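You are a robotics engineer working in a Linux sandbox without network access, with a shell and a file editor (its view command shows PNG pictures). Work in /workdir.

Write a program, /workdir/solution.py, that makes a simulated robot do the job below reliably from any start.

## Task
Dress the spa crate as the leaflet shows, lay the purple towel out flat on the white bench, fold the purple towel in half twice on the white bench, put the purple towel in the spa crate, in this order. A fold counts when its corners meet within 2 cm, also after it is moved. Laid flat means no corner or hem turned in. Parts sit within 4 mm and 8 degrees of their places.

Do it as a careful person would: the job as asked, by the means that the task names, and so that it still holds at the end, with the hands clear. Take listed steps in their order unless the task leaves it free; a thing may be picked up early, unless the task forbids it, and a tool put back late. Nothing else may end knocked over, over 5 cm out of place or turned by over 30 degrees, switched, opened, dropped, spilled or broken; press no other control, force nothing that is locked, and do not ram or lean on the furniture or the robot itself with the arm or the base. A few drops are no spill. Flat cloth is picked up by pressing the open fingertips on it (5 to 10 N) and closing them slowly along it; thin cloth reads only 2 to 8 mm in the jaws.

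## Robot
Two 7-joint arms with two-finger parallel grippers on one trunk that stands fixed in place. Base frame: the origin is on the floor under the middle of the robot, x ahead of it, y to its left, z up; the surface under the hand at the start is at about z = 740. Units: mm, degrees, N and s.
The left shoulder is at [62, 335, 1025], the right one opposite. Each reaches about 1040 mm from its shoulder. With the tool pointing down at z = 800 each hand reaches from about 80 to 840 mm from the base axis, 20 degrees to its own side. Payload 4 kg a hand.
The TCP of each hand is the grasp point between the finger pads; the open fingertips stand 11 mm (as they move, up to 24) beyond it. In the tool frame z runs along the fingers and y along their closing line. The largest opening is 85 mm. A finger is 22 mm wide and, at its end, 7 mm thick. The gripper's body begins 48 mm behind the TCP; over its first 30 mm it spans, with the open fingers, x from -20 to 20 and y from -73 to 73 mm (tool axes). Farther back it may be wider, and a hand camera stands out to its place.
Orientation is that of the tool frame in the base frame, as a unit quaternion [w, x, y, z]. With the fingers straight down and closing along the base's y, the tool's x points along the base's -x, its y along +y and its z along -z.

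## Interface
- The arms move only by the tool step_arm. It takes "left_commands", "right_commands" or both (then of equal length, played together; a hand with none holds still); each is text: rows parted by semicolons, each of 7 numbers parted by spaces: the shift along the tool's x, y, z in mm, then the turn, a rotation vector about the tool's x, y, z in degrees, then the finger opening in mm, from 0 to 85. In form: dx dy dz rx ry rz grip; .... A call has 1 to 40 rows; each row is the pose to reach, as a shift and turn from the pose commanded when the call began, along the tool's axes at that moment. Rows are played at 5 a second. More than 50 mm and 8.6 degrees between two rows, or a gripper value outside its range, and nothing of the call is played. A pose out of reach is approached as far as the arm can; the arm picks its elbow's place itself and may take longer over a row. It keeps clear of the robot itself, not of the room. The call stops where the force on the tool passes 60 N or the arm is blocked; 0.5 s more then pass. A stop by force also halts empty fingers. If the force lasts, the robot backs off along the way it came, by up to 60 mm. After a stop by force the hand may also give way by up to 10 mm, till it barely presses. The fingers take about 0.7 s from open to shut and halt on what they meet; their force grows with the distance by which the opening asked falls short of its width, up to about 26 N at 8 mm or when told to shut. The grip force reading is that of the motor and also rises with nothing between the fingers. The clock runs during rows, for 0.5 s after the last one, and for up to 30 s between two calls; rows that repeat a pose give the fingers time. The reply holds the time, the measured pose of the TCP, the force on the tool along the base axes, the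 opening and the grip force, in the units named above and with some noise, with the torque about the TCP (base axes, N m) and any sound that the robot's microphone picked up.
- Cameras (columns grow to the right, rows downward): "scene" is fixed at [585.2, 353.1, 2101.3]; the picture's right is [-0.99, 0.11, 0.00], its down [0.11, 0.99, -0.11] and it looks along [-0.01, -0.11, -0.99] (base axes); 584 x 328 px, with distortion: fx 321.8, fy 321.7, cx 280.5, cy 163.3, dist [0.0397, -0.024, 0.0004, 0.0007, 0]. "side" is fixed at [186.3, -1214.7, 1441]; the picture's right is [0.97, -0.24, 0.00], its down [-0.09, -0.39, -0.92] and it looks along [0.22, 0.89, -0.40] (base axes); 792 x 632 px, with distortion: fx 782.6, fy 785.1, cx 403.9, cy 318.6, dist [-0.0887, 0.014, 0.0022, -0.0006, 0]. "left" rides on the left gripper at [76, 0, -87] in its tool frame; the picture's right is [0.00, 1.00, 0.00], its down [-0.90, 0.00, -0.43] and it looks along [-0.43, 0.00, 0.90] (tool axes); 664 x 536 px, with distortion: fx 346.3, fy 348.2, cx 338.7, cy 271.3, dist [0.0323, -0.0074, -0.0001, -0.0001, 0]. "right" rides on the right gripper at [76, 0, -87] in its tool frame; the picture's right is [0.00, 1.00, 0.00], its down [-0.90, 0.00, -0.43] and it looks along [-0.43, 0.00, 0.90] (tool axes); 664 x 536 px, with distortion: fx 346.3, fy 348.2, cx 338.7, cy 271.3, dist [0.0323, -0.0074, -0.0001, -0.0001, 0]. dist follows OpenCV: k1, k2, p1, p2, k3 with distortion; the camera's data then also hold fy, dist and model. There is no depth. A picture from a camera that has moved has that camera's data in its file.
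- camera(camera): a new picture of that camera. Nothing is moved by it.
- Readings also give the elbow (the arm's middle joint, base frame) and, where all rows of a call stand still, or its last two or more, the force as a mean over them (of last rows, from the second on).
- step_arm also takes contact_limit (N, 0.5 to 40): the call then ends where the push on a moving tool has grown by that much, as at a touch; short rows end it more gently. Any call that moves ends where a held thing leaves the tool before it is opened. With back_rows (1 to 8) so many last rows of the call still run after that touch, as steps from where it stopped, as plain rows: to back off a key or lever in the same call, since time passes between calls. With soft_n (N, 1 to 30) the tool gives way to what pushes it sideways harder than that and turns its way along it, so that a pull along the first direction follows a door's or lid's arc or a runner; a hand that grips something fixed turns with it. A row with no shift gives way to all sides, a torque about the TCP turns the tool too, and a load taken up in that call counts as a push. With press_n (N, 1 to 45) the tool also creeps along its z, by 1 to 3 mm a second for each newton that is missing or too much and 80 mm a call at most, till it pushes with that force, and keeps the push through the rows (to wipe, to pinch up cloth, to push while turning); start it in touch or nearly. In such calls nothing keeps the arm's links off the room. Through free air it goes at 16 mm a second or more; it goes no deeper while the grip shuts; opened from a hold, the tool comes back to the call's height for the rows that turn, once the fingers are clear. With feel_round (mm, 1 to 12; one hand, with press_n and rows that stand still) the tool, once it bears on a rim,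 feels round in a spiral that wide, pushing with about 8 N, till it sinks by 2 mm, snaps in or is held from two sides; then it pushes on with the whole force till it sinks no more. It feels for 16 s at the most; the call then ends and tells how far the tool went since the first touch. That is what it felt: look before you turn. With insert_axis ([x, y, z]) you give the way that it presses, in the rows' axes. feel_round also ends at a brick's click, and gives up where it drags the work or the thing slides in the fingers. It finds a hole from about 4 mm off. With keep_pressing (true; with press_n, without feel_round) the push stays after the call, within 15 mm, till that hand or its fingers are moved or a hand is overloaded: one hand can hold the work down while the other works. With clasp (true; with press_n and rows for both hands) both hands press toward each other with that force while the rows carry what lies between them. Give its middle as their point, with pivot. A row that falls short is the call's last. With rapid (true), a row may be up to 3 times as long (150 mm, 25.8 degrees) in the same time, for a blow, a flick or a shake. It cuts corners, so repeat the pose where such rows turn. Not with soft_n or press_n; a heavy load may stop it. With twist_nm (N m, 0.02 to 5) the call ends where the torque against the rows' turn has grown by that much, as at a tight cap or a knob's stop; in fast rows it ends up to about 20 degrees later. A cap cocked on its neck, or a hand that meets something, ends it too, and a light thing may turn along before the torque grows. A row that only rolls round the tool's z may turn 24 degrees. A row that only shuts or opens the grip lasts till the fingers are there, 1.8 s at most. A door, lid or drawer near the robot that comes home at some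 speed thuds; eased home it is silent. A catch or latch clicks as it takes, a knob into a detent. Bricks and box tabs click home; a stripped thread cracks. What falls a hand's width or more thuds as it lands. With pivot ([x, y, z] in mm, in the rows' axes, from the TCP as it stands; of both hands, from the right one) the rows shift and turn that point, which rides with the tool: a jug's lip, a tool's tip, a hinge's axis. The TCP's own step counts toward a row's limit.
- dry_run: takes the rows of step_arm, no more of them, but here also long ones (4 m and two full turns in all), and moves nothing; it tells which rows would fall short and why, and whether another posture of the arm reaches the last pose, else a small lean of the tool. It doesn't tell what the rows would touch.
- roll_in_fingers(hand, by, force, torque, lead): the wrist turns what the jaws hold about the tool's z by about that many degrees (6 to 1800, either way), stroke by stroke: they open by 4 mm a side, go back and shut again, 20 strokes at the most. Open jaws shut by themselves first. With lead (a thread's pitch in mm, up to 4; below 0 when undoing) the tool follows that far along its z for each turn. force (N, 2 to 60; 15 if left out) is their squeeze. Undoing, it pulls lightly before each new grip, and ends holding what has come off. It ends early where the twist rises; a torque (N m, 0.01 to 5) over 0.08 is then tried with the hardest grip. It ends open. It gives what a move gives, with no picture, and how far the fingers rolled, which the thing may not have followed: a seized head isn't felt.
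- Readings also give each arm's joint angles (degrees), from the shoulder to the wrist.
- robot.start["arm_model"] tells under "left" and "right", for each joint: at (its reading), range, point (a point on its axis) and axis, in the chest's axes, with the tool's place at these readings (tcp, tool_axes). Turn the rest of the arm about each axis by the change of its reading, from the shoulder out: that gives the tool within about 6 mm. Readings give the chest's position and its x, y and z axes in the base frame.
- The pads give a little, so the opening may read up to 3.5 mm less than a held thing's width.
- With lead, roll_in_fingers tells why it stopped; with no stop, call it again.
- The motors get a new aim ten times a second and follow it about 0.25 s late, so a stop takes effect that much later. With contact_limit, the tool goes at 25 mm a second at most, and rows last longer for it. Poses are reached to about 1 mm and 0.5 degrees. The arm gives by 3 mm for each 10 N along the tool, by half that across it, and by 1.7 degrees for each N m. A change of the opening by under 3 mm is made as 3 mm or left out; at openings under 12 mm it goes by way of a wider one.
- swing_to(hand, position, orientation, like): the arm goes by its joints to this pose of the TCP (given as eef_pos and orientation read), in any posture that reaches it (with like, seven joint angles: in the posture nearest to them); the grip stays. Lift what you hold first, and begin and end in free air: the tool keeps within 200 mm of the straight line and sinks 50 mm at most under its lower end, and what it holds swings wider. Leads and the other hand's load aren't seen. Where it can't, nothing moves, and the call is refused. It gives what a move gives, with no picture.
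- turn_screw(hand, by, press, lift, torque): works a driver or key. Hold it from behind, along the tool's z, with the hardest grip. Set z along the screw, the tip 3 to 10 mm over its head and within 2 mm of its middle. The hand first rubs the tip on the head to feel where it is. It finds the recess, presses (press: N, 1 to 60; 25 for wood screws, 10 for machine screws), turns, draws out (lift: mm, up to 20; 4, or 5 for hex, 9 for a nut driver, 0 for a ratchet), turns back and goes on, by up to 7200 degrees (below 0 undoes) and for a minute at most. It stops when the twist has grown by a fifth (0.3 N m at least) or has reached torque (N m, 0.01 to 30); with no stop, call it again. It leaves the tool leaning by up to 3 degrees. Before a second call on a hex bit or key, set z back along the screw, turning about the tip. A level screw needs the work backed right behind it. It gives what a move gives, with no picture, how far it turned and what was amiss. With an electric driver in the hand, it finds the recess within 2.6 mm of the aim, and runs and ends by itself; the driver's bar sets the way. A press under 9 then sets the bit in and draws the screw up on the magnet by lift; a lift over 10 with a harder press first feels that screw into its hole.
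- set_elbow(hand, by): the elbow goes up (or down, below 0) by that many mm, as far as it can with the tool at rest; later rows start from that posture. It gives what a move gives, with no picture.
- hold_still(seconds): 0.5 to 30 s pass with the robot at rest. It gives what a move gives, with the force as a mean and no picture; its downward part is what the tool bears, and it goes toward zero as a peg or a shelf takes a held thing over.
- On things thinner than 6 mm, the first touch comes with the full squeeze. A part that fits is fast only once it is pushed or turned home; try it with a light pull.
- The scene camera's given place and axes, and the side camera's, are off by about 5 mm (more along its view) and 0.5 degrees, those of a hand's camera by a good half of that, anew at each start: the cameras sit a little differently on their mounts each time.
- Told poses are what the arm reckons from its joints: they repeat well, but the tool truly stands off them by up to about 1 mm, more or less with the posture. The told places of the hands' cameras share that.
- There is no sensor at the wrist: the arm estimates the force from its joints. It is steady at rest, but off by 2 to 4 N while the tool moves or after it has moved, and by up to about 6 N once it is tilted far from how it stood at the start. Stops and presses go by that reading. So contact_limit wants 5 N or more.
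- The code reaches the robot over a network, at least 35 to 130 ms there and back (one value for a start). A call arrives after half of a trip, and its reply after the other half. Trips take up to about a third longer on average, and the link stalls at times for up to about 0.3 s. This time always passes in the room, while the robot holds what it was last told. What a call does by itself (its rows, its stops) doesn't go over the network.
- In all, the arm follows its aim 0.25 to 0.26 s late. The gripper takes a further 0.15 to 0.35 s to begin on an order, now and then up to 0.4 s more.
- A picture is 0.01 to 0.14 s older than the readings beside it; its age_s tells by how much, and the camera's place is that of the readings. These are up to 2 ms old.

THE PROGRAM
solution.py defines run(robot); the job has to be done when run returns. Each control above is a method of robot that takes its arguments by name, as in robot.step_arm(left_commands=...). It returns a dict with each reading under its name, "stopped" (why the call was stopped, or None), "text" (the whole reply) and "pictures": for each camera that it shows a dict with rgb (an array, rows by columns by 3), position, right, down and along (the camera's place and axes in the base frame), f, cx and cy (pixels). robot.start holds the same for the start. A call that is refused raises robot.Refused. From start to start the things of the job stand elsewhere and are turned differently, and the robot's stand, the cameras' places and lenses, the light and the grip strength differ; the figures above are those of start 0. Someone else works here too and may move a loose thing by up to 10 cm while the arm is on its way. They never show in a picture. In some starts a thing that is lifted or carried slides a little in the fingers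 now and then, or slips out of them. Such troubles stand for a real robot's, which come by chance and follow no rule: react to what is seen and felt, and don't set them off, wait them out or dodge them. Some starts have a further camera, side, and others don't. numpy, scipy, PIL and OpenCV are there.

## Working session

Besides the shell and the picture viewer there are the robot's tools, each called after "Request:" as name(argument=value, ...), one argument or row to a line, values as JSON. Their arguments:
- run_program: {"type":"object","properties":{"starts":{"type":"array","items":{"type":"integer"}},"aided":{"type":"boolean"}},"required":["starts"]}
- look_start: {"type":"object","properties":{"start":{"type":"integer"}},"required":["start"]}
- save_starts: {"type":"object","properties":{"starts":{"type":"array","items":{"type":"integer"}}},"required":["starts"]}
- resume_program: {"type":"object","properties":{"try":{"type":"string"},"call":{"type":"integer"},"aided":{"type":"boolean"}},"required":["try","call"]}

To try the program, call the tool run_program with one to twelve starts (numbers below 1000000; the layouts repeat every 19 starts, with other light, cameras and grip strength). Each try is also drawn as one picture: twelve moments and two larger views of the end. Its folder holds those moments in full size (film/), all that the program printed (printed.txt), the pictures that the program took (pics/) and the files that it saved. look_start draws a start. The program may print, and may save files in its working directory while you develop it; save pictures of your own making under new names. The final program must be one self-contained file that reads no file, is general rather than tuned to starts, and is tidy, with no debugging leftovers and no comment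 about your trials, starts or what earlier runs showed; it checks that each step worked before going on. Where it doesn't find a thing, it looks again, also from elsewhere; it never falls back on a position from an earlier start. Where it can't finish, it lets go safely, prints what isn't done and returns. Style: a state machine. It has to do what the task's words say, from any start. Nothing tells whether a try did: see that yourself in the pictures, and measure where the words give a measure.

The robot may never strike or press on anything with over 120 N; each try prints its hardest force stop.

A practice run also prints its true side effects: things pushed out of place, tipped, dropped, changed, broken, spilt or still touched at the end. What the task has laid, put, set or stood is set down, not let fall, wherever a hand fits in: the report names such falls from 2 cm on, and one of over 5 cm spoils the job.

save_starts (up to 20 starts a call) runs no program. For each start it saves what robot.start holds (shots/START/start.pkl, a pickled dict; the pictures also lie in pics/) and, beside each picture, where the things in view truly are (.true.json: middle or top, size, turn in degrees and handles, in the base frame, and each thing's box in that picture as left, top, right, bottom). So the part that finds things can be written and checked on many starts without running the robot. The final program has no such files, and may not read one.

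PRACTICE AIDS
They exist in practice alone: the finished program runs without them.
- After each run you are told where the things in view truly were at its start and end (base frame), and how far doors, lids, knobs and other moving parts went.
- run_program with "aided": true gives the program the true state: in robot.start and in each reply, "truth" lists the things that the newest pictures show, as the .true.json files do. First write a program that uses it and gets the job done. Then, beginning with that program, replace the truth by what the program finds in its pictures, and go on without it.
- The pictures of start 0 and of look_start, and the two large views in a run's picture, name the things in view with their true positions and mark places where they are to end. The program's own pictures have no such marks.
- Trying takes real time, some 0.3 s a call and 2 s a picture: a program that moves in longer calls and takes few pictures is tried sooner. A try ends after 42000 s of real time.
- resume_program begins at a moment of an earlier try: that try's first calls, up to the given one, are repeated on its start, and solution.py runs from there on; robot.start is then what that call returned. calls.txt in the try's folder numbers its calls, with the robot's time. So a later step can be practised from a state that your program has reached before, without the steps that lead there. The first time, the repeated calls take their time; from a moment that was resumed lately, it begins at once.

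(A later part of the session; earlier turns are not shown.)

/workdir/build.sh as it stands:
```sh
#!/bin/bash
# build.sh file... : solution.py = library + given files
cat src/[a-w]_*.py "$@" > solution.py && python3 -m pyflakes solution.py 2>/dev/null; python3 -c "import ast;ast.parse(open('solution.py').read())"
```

```bash
cd /workdir && cat src/h_fold.py
```

```text
# ---------------------------------------------------------------- the job: the towel

HANG = np.array([520.0, 385.0, 1375.0])
CATCH = np.array([550.0, 400.0, 910.0])
CATCH_AXES = tool_axes(88, 72)
HEM_BULGE = np.array([4.0, 2.0])
NOOK = Pose(at(CRATE_HALF - WALL, 0))
FOLD_AIMS = {"left": ((-6, 0), (6.5, 10)), "right": ((-1, -11), (10, 9))}
EMPTY = 1.2


class Lost(Exception):
    """The towel is not where it was seen, or not in the fingers."""


class TowelHands(Lookout):
    """Seeing, taking, carrying and laying down cloth."""

    def obstacles(self):
        return [*SURROUNDINGS, *self.scene.things()]

    def see_towel(self):
        """Looks from two sides, or more, until the whole outline shows."""
        views = []
        for _ in range(6):
            place = at(np.clip(self.towel_place[:2], (380, -50), (700, 600)), BENCH_Z)
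            views = views[-2:] + [self.view("left", place, 520, 12, views[-2:], grip=85)]
            outline = Outline(views)
            if outline.area and outline.whole and len(views) > 1:
                self.outline, self.towel_place = outline, outline.middle
                return outline
            if not outline.area:
                self.park(*HANDS)
                outline, views = Outline([self.rig.look("scene")]), []
            self.towel_place = 0.6 * outline.middle + 0.4 * outline.unseen if outline.area else at((450, 500), BENCH_Z)
        raise GiveUp("the towel doesn't show")

    def pinch(self, pinches, least=1.5, lift=28):
        """Presses the open fingers on the cloth and sweeps the outer finger up to the inner one."""
        rig, rows = self.rig, {}
        for hand, pinch in pinches.items():
            there = rig.travel({hand: pinch.tool(pinch.opening).moved(80 * UP)}, CLEAR_Z + 35, self.scene.solids(), pinch.opening)
            if not there or self.outline.mismatch(rig.look(hand), pinch.spot) > 0.2:
                raise Lost
            rows[hand] = [(pinch.tool(pinch.opening).moved(z * UP), pinch.opening) for z in (55, 37, 23, 13, 6, 1, -1, -1)]
        rig.play(rows)
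        for hand, pinch in pinches.items():
            start, shut = rig.pose(hand) @ pinch.tool(pinch.opening).inv(), 4 + 0.6 * pinch.rest
            widths = np.linspace(pinch.opening, shut + 8, int(pinch.opening - shut - 8) // 6 + 1)[1:]
            steps = [(width, width) for width in widths] + [(shut + more, 0) for more in (4, 1, 0, 0)]
            rows[hand] = [(start @ pinch.tool(width), grip) for width, grip in steps]
        rig.play(rows)
        self.check_hold(*pinches, least=least)
        if lift:
            rig.together({hand: [rig.pose(hand).moved(lift * UP)] for hand in pinches}, 14)

    def check_hold(self, *hands, least=EMPTY):
        if min(map(self.rig.opening, hands)) < least:
            raise Lost

    def carry(self, paths, step=25.0):
        """Carries cloth along {hand: [(point, the camera's side, swing), ...]}."""
        rig, poses = self.rig, {hand: [] for hand in paths}
        for hand, path in paths.items():
            pose = rig.pose(hand)
            for point, side, swing in path:
                pose = carry_pose(rig.arms[hand], self.obstacles(), point, side, swing, 45 * (point[2] < BENCH_Z + 35), pose)[0]
                poses[hand].append(pose)
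        for _ in range(3):
            stopped = rig.together(poses, step)
            self.check_hold(*paths)
            if not stopped:
                return
            if "left the tool" not in stopped:
                break
            first = np.argmin(sum(norm(Pose.stack(poses[hand]).p - rig.pose(hand).p) for hand in poses))
            poses = {hand: poses[hand][first:] for hand in poses}
        raise Lost

    def held_point(self, hand):
        return self.rig.pose(hand).apply(tip_reach(0) * UP)

    def release(self, ways, opening, tip=0.0):
        """One finger stays put on the cloth while the other opens along the hand's way and lets the edge down; then both rise."""
        rig, rows = self.rig, {}
        for hand, way in ways.items():
            here, now = rig.pose(hand), rig.opening(hand)
            rear, wide = -np.sign(here.R[:, 1] @ way), max(opening, now + 20)
            pin, widths = here.apply((0, rear * now / 2, tip_reach(now))), np.arange(max(13, now + 4), wide + 5, 5).clip(0, 85)
            rows[hand] = []
            for width in [widths[0], *widths, widths[-1], widths[-1]]:
                axes = from_rotvec(np.cross(way, UP) * tip * (width - now) / (wide - now)) @ here.R
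                rows[hand].append((Pose(pin - axes @ (0, rear * width / 2, tip_reach(width)), axes), width))
        rig.play(rows)
        rig.play({hand: [(track[-1][0].moved(z * UP), track[-1][1]) for z in (4, 10, 20, 35, 55, 80, 110)] for hand, track in rows.items()})

    def drop_hold(self, hand):
        self.release({hand: unit(at(self.rig.pose(hand).R[:, 1], 0))}, self.rig.opening(hand) + 30, 12)

    def lay(self, frame, span, depth, flanks):
        """Trails the cloth that hangs between the hands out on the bench, and lets go."""
        trail = frame.R[:, 0]

        def paths(stations, swing):
            return {hand: [(frame.apply((back, side * span / 2, height)), frame.yaw + flanks[hand], swing * trail)
                           for back, height in stations] for hand, side in zip(HANDS, (1, -1))}

        stations = lay_path(depth)
        self.carry(paths(stations[:1] + (0, 25), 10), 35)
        self.rig.raise_elbows("left")
        self.rig.note(self.rig.robot.hold_still(seconds=1.0))
        self.carry(paths(stations, 10))
        self.release({hand: -trail for hand in HANDS}, BITE + 13, 12)
        self.towel_place = frame.apply((depth / 2, 0, 0))

    def lay_down(self):
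        """Lays down what the hands still hold of the towel, and lifts them clear."""
        rig = self.rig
        shut = [hand for hand in HANDS if rig.grip[hand] == 0]
        holding = [hand for hand in shut if rig.opening(hand) >= EMPTY]
        high = any(self.held_point(hand)[2] > BENCH_Z + 40 for hand in holding)
        for hand in HANDS:
            if hand in shut and not (high and hand == holding[0]):
                self.drop_hold(hand)
            if high and hand != holding[0]:
                self.park(hand)
        if high:
            hand = holding[0]
            point, side = self.held_point(hand), bearing(rig.pose(hand).R[:, 1]) + 90
            for point in (at(point, max(point[2], 1000)), at((520, 470), 1000), at((330, 440), BENCH_Z + 15)):
                rig.move(hand, carry_pose(rig.arms[hand], self.obstacles(), point, side)[0], step=30)
            self.drop_hold(hand)
            self.towel_place = at((450, 460), BENCH_Z)


class Folder(TowelHands):
    """The states that spread the towel, fold it and put it in the crate."""

    folds, laid_areas, meetings, stowed = 0, None, (), False

    def let_down(self):
        self.lay_down()
        return self.study

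    def study(self):
        """Chooses the next step from the towel's outline."""
        self.count("handling the towel", 70)
        outline = self.see_towel()
        if self.scene.crate_holds(outline.middle):
            return self.check_stowed
        if self.folds and outline.is_folded(self.folds) and not self.meetings:
            return self.fold_across if self.folds == 1 else self.stow
        self.folds = 0
        if outline.is_flat():
            return self.fold_lengthwise
        self.pair, doubt = outline.long_edge()
        stuck = len(self.laid_areas or ()) > 1 and outline.area < min(self.laid_areas[-2] + 4000, 0.9 * LONG * SHORT)
        return self.spread if doubt < 3 and outline.area > 0.42 * LONG * SHORT and not stuck else self.hang

    def hang(self):
        """Takes the tip that stands out the most; of a towel that may be doubled, the top layer alone."""
        rig, outline, options = self.rig, self.outline, []
        for tip in outline.tips:
            pinch = plan_pinch(rig.arms["left"], self.obstacles(), tip.place + 44 * tip.inward, -tip.inward, 52, turns=(0, 25, -25))
            spot = tuple(np.round(tip.place[:2] / 40))
            options.append((pinch.merit + norm(tip.place - outline.middle) - 0.5 * max(tip.angle - 95, 0) - 40 * self.tries[spot], spot, pinch))
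        _, spot, pinch = max(options, key=lambda option: option[0])
        self.tries[spot] += 1
        layers = int(LONG * SHORT / outline.area + 0.5) if self.laid_areas is not None else 1
        for height in (20, 14, 8, 0)[-layers:]:
            self.pinch({"left": replace(pinch, spot=pinch.spot + height * UP)}, least=0)
            if rig.opening("left") > 2:
                rig.shift("left", 45 * UP, step=20)
                return self.hold_up
        raise Lost

    def hold_up(self):
        self.check_hold("left")
        self.rig.travel({"left": finger_pose(HANG, tool_axes(10, 35))}, 0, self.scene.solids(), step=35)
        self.check_hold("left")
        return self.catch

    def catch(self):
        """The lowest point of the hanging towel is a corner: the right hand takes it."""
        rig, solids, low, offsets = self.rig, self.scene.solids(), CATCH + 20 * UP, [105, -70]
        ahead, beside = unit(at(CATCH_AXES[:, 2], 0)), CATCH_AXES[:, 1]
        for _ in range(4):
            views, held = [], self.held_point("left")
            for offset in offsets:
                rig.travel({"right": Pose(low - 185 * ahead + offset * beside + 85 * UP, CATCH_AXES)}, 0, solids, 85)
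                views.append(rig.look("right"))
            self.check_hold("left")
            seen, offsets = lowest_point(views, held), offsets[::-1]
            if seen is None:
                low = at(held, 930 + 90 * (low[2] < 980))
                continue
            low, tool = seen, Pose(seen + 28 * UP, CATCH_AXES).backed(-6)
            path = [tool.backed(110).moved(-20 * UP), tool.backed(20).moved(-15 * UP), tool]
            top = at(held + CATCH - low, min(held[2] + CATCH[2] - low[2], HANG[2]))
            if comfort(rig.arms["right"], Pose.stack(path), 85, solids).min() < -10 and norm(top - held) > 25:
                self.carry({"left": [(top, 10, 0 * UP)]}, 10)
                low = low + top - held
            else:
                rig.move("right", *path, step=20, rest=1)
                rig.set_grip("right", 16, rows=6)
                rig.set_grip("right", 0)
                if rig.opening("right") > 1.5:
                    return self.lay_out
                rig.set_grip("right", 85)
                rig.move("right", path[0], step=20)
            rig.note(rig.robot.hold_still(seconds=4.0))
        raise Lost

    def lay_out(self):
        """Lays the towel down between the two points that the hands have taken."""
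        rig = self.rig
        span, depth = norm(self.held_point("left") - self.held_point("right")) - 5, LONG * SHORT / DIAGONAL
        frame = plan_lay(rig.arms, self.scene, np.array([(-25, -span / 2 - 20), (depth, -100), (depth, 100), (-25, span / 2 + 20)]))
        self.lay(frame, span, depth, {"left": 0, "right": 90})
        self.laid_areas, self.tries["taking a hem"] = (), 0
        return self.study

    def spread(self):
        """Takes the two ends of a long hem and lays the towel out from it."""
        rig, tips = self.rig, sorted(self.pair, key=lambda tip: -tip.place @ heading(80))
        along, depth = unit(tips[0].place - tips[1].place), SHORT - BITE
        inward = np.cross(UP, along) * np.sign(np.cross(UP, along) @ (self.outline.middle - tips[0].place))
        insets = [np.clip(40 / np.tan(np.radians(min(tip.angle, 89))), 22, 45) for tip in tips]
        span = min(norm(tips[0].place - tips[1].place) + 14, LONG) - sum(insets)
        frame = plan_lay(rig.arms, self.scene, np.array([(-BITE, -LONG / 2), (depth, -LONG / 2), (depth, LONG / 2), (-BITE, LONG / 2)]))
        pinches = {}
        for hand, tip, inset, side in zip(HANDS, tips, insets, (1, -1)):
            hem = tip.arm(-side * along)
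            square = np.cross(UP, hem) * np.sign(np.cross(UP, hem) @ tip.inward)
            turned = turn(UP, frame.yaw + 90 - bearing(along)) @ -square
            later = [(frame.apply((back, side * span / 2, height)), turned) for back, height in lay_path(depth)[[0, -1]]]
            pinches[hand] = plan_pinch(rig.arms[hand], self.obstacles(), tip.place + inset * hem + BITE * square, -square, BITE + 11,
                                       turns=(0, 20, -20), later=later)
        self.tries["taking a hem"] += 1
        if min(pinch.merit for pinch in pinches.values()) < -50 or self.tries["taking a hem"] > 2:
            return self.hang
        self.pinch(pinches)
        del self.tries["taking a hem"]
        flanks = {hand: 90 * np.round(wrap(pinches[hand].side - bearing(along) + 90) / 90) for hand in HANDS}
        if max(tip.flaw for tip in tips) > 1:
            high = int(tips[1].angle < tips[0].angle)
            low = frame.apply((170, (2 * high - 1) * 70, 110))
            points = {HANDS[1 - high]: low, HANDS[high]: low + (1 - 2 * high) * 150 * frame.R[:, 1] + 290 * UP}
            self.carry({hand: [(points[hand], frame.yaw + flanks[hand], 0 * UP)] for hand in HANDS}, 35)
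        self.lay(frame, span, depth, flanks)
        self.laid_areas = (*(self.laid_areas or ()), self.outline.area)
        return self.study

    def fold_lengthwise(self):
        """Both hands take the near corners to the far ones.

        The upper half goes a little to the left, as the next fold shifts it back, and leaves the lowest corner just in sight."""
        rig, (frame, _), tips = self.rig, self.outline.box, self.outline.corners()
        ahead, left = frame.R.T[:2]
        meetings, pinches, paths = {}, {}, {}
        for hand, side, near, far in zip(HANDS, (1, -1), tips[1::-1], tips[:1:-1]):
            meetings[hand] = Meeting(np.array([ahead, side * left]), far.place - HEM_BULGE[0] * ahead, *FOLD_AIMS[hand])
            spot = near.place + INSET * near.arm(-side * left) + BITE * near.arm(ahead)
            pinches[hand] = plan_pinch(rig.arms[hand], self.obstacles(), spot, -ahead, BITE + 11, later=[(spot + 205 * ahead, -ahead)])
        self.pinch(pinches)
        self.carry({hand: [(pinch.spot + way * ahead + height * UP, pinch.side, 0 * UP) for way, height in ((22, 40), (100, 90), (145, 74))]
                    for hand, pinch in pinches.items()}, 18)
        for hand, side, flap in zip(HANDS, (1, -1), (32, 43)):
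            self.see_under(hand, meetings[hand], CLOTH_Z, 35)
            goal = meetings[hand].under + (7 - side * (INSET - 2)) * left - flap * ahead
            paths[hand] = [(goal - back * ahead + height * UP, pinches[hand].side, lean * ahead)
                           for back, height, lean in ((12, 38, 10), (0, 17, 16), (0, 6, 16))]
        self.carry(paths, 18)
        self.release({hand: ahead for hand in HANDS}, 44)
        self.folds, self.meetings, self.towel_place = 1, [meetings["right"], meetings["left"]], frame.apply((SHORT / 4, 0, 0))
        return self.measure_fold

    def see_under(self, hand, meeting, z, within):
        """Sees where the lower corner lies while the upper one is held up; tells whether it showed."""
        seen = Outline([self.rig.look(hand)], z).square_corner(meeting.under, meeting.outs, within)
        meeting.under = meeting.under if seen is None else seen - HEM_BULGE @ meeting.outs
        return seen is not None

    def see_layers(self, meeting, floor=0):
        """Looks down on corners that meet and notes the top one; gives how far the others stand out from under it, or None."""
        top_z = BENCH_Z + floor + 11 * self.folds
        view = self.view("left", at(meeting.under, top_z), 250, 0)
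        seen = layer_corners(view, meeting.under, meeting.outs, top_z, top_z - 6 * self.folds)
        if seen is None:
            return None
        self.outline, meeting.top = Outline([view], top_z - 3), seen[0]
        return meeting.outs @ (seen[1] - seen[0]) - 1.5

    def measure_fold(self):
        """Measures how well the corners of the last fold meet."""
        if not self.meetings:
            return self.study
        meeting = self.meetings[0]
        proud = self.see_layers(meeting)
        if proud is None:
            return self.start_over
        off = meeting.outs @ (meeting.top - meeting.under)
        if self.folds == 2:
            if norm((proud.clip(0) + off.clip(0) * (1, 1.5)) / (19, 17)) > 1 + 0.03 * self.tries["folding the towel"]:
                return self.start_over
        else:
            off = np.where(proud > 3, -proud, np.maximum(off, -proud))
            meeting.under, meeting.miss = meeting.top - off @ meeting.outs, off - meeting.aim
            if norm(meeting.miss / meeting.leeway) > 1 + 0.1 * meeting.tries or norm(off) > 17:
                return self.lay_again if meeting.tries < 5 else self.start_over
        del self.meetings[0]
        return self.measure_fold

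    def lay_again(self):
        """Pinches the upper half alone, by its corner, and lays that on the lower corner."""
        rig, meeting = self.rig, self.meetings[0]
        meeting.tries += 1
        meeting.flap = meeting.flap + 0.6 * meeting.relaid * meeting.miss.clip(-15, 15)
        out, before = meeting.outs[0], meeting.under
        spot = meeting.top - np.array([BITE, INSET]) @ meeting.outs + meeting.height * UP
        pinch = plan_pinch(rig.arms["left"], self.obstacles(), spot, out, BITE + 11)
        self.pinch({"left": pinch}, least=0, lift=0)
        thin, single = rig.opening("left") < 1.5, rig.opening("left") < 5.8
        meeting.height += -1.5 if thin else 0 if single else 1.5
        meeting.relaid = not thin and (single or meeting.miss[0] + meeting.aim[0] < -7)
        if meeting.relaid:
            self.carry({"left": [(spot - back * out + height * UP, pinch.side, 0 * UP) for back, height in ((4, 20), (14, 38))]}, 14)
            self.see_under("left", meeting, BENCH_Z + 4, 20 + max(meeting.miss[0], 0))
            goal = meeting.top - (meeting.miss + meeting.flap) @ meeting.outs + meeting.under - before + 6 * UP
            self.carry({"left": [(goal - back * out + height * UP, pinch.side, lean * out)
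                                 for back, height, lean in ((8, 28, 7), (0, 11, 12), (0, 0, 12))]}, 18)
        self.release({"left": out}, BITE + 9)
        return self.measure_fold

    def start_over(self):
        self.count("folding the towel", 10)
        self.folds = 0
        self.see_towel()
        return self.hang

    def fold_across(self):
        """The left hand takes the strip's near end, draws the strip toward the crate as it lifts, and lays it on the far end."""
        arm, (ahead, left) = self.rig.arms["left"], self.outline.box[0].R.T[:2]
        far = self.outline.corner((1, 1))
        drag = np.clip(far[1] - 700, 0, 60)
        meeting = Meeting(np.array([left, ahead]), far - (110 + drag) * left)
        spot = self.outline.corner((1, -1)) - 55 * ahead + 52 * left
        pinch = plan_pinch(arm, self.obstacles(), spot, -left, 65, 7, later=[(spot + (200 - drag) * left + 25 * UP, -left)])
        self.pinch({"left": pinch}, least=5)
        self.carry({"left": [(spot + way * left + height * UP, pinch.side, 0 * UP)
                             for way, height in ((0, 175), (-drag, 175), (120 - drag, 150))]}, 20)
        if not self.see_under("left", meeting, CLOTH_Z + 6, 70):
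            raise Lost
        meeting.under = meeting.under - 2 * left - ahead
        goal = meeting.under - 53 * ahead - 58 * left
        self.carry({"left": [(goal - back * left + height * UP, pinch.side, lean * left)
                             for back, height, lean in ((100, 125, 0), (20, 60, 8), (0, 29, 14), (0, 15, 14))]}, 15)
        self.release({"left": left}, 65)
        self.folds, self.meetings, self.towel_place = 2, [meeting], goal - 60 * left
        return self.measure_fold

    def stow(self):
        """Takes the folded towel where its corners meet, and trails it into the crate with that end toward its nook."""
        rig, arm, (frame, size) = self.rig, self.rig.arms["left"], self.outline.box
        corner, hold = frame.inv().apply(self.outline.corner((1, 1))), Pose((-50, -64, 0), turn(UP, 90))
        start, depth = frame @ hold.moved(corner), corner[1] + hold.p[1] + size[1] / 2
        self.watch_crate("left")
        solids, place = self.obstacles(), NOOK @ Pose((-14, -13, FLOOR), turn(UP, -7)) @ hold
        goal = self.scene.crate @ place
        later = [(goal.apply(point), goal.R[:, 0]) for point in ((0, 0, 15), (-depth, 0, depth + 170))]
        pinch = plan_pinch(arm, solids, start.p, start.R[:, 0], 77, 18, later=later)
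        self.pinch({"left": pinch}, least=0)
        if rig.opening("left") < 11.7 - 0.4 * self.tries["taking all layers"]:
            self.tries["taking all layers"] += 1
            rig.shift("left", -24 * UP, step=12)
            self.release({"left": start.R[:, 0]}, 52, 14)
            return self.start_over
        self.carry({"left": [(start.apply((70 - depth, 0, depth + more)), pinch.side, 0 * UP) for more in (0, 175)]}, 20)
        for _ in range(3):
            goal = self.scene.crate @ place
            side = pinch.side + wrap(goal.yaw - start.yaw)
            over = carry_pose(arm, solids, goal.apply((12 - depth, 0, depth + 170)), side)[0]
            self.towel_place = goal.p
            rig.travel({"left": over}, 0, solids, step=25)
            self.check_hold("left")
            view = rig.look("left")
            if not (self.crate_has_moved(view) and self.follow_crate(view)):
                break
        stations = (depth - 12, depth + 55, 0), (depth - 12, depth + 8, 0), (depth - 48, depth - 22, 0), (48, 60, 0), (6, 28, -8), (0, 13, -8)
        self.carry({"left": [(goal.apply((-back, 0, height)), side, lean * goal.R[:, 0]) for back, height, lean in stations]}, 15)
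        self.release({"left": goal.R[:, 0]}, 52, 14)
        self.towel_place, self.stowed = self.scene.crate.p, True
        return self.square_up

    def see_nook(self):
        """Looks at the towel's corners in the crate's nook; gives that nook, their meeting and how far lower ones stand out."""
        self.watch_crate("left")
        nook = self.scene.crate @ NOOK
        meeting = Meeting(nook.R.T[1::-1], nook.apply((-15, -15, 0)))
        return nook, meeting, self.see_layers(meeting, FLOOR)

    def square_up(self):
        """Presses on the towel and slides it into the nook, where the walls line its layers up."""
        nook, meeting, proud = self.see_nook()
        if proud is None:
            return self.check_stowed
        rig, way, out = self.rig, nook.apply((-2, -2, 0)) - meeting.top, meeting.outs.sum(0)
        spot = meeting.top - 80 * out + (FLOOR + 14) * UP
        options = [carry_pose(rig.arms["left"], self.obstacles(), spot + way, bearing(out) + side, opening=36) for side in (0, 180)]
        tool = max(options, key=lambda option: option[1] - 0.03 * angle_between(option[0].R[:, 0], rig.pose("left").R[:, 0]))[0]
        tool = finger_pose(spot, tool.R, 36)
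        if self.go("left", tool.moved(70 * UP), grip=36):
            rig.move("left", tool.moved(20 * UP), step=20)
            rig.move("left", tool, tool.moved(way), step=4, rest=2)
            rig.move("left", *(tool.moved(way + z * UP) for z in (8, 25, 80)), step=25)
        return self.check_stowed

    def check_stowed(self):
        """Sees that the towel lies within the crate's walls, still folded, with its corners together."""
        outline = self.see_towel()
        neat = outline.is_folded(2) and outline.box[1][0] < 161 + 4 * self.tries["putting the towel in the crate"]
        if self.stowed and self.folds == 2 and neat and self.scene.crate_holds(outline.rim, 15):
            nook, meeting, proud = self.see_nook()
            if proud is not None and norm(np.maximum(proud, meeting.outs @ (meeting.top - nook.p) + 4).clip(0)) < 16:
                return self.check_job
        self.outline, self.stowed = outline, False
        return self.fetch

    def fetch(self):
        """Takes the towel out of the crate again by its middle."""
        self.count("putting the towel in the crate", 4)
        outline, self.folds = self.outline, 0
        spot = at(outline.grid.xy.reshape(-1, 2)[outline.depth.argmax()], BENCH_Z + FLOOR + 8)
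        pinch = plan_pinch(self.rig.arms["left"], self.obstacles(), spot, outline.box[0].R[:, 1], 50, turns=(0, 90, 180, -90))
        self.pinch({"left": pinch})
        self.carry({"left": [(spot + height * UP, pinch.side, 0 * UP) for height in (250, 350)]}, 20)
        return self.let_down


# ---------------------------------------------------------------- the job as a whole

PATIENCE_SECONDS = 6200.0


class Job(Dresser, Folder):
    """Runs the states, one after the other, from the survey to the last check."""

    def turn_to_towel(self):
        if self.scene.towel:
            self.towel_place, self.scene.towel = self.scene.towel.pose.p, None
        return self.study

    def check_job(self):
        """Sees that the parts have stayed in their places while the towel was handled."""
        views = []
        for part in PARTS:
            if not self.confirm(part, "left", views):
                self.count("keeping the crate dressed", 2)
                return self.choose_part
        self.park(*HANDS)
        return None

    def let_all_go(self):
        """Sets down whatever the hands hold, and takes them away."""
        if self.loaded:
            self.put_back()
        else:
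            self.lay_down()
        self.park(*HANDS)

    def undone(self):
        steps = ["placing the " + part.name for part in PARTS if part not in self.scene.seated]
        return steps + ["laying the towel flat and folding it", "the second fold"][self.folds:] + ["putting the towel in the crate"] * (not self.stowed)

    def run(self):
        state, deadline = self.survey, time.monotonic() + PATIENCE_SECONDS
        while state:
            if time.monotonic() > deadline:
                raise GiveUp("the time is up")
            try:
                state = state()
            except Lost:
                state = self.let_down
```

```bash
cd /workdir && sed -i 's/^PATIENCE_SECONDS = .*/PATIENCE_SECONDS = 6500.0/' src/h_fold.py && ./build.sh src/y_run.py && tail -22 solution.py && python work/mock.py 2>&1 | tail -5; rm -rf work/src033; cp -r src work/src033; cp solution.py work/solution033.py
```

```text
        steps = ["placing the " + part.name for part in PARTS if part not in self.scene.seated]
        return steps + ["laying the towel flat and folding it", "the second fold"][self.folds:] + ["putting the towel in the crate"] * (not self.stowed)

    def run(self):
        state, deadline = self.survey, time.monotonic() + PATIENCE_SECONDS
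        while state:
            if time.monotonic() > deadline:
                raise GiveUp("the time is up")
            try:
                state = state()
            except Lost:
                state = self.let_down


def run(robot):
    job = Job(robot)
    try:
        job.run()
        print("Done: the crate is dressed and the folded towel lies in it.")
    except (GiveUp, robot.Refused) as reason:
        print("Stopped: %s. Not done: %s." % (reason, "; ".join(job.undone()) or "the last check"))
        job.let_all_go()
[30. 20.] 10.0 True
[23.4 16.4] 11.5 True
measure_fold
lay_again [-6. -5.]
start_over ['the second fold']
```

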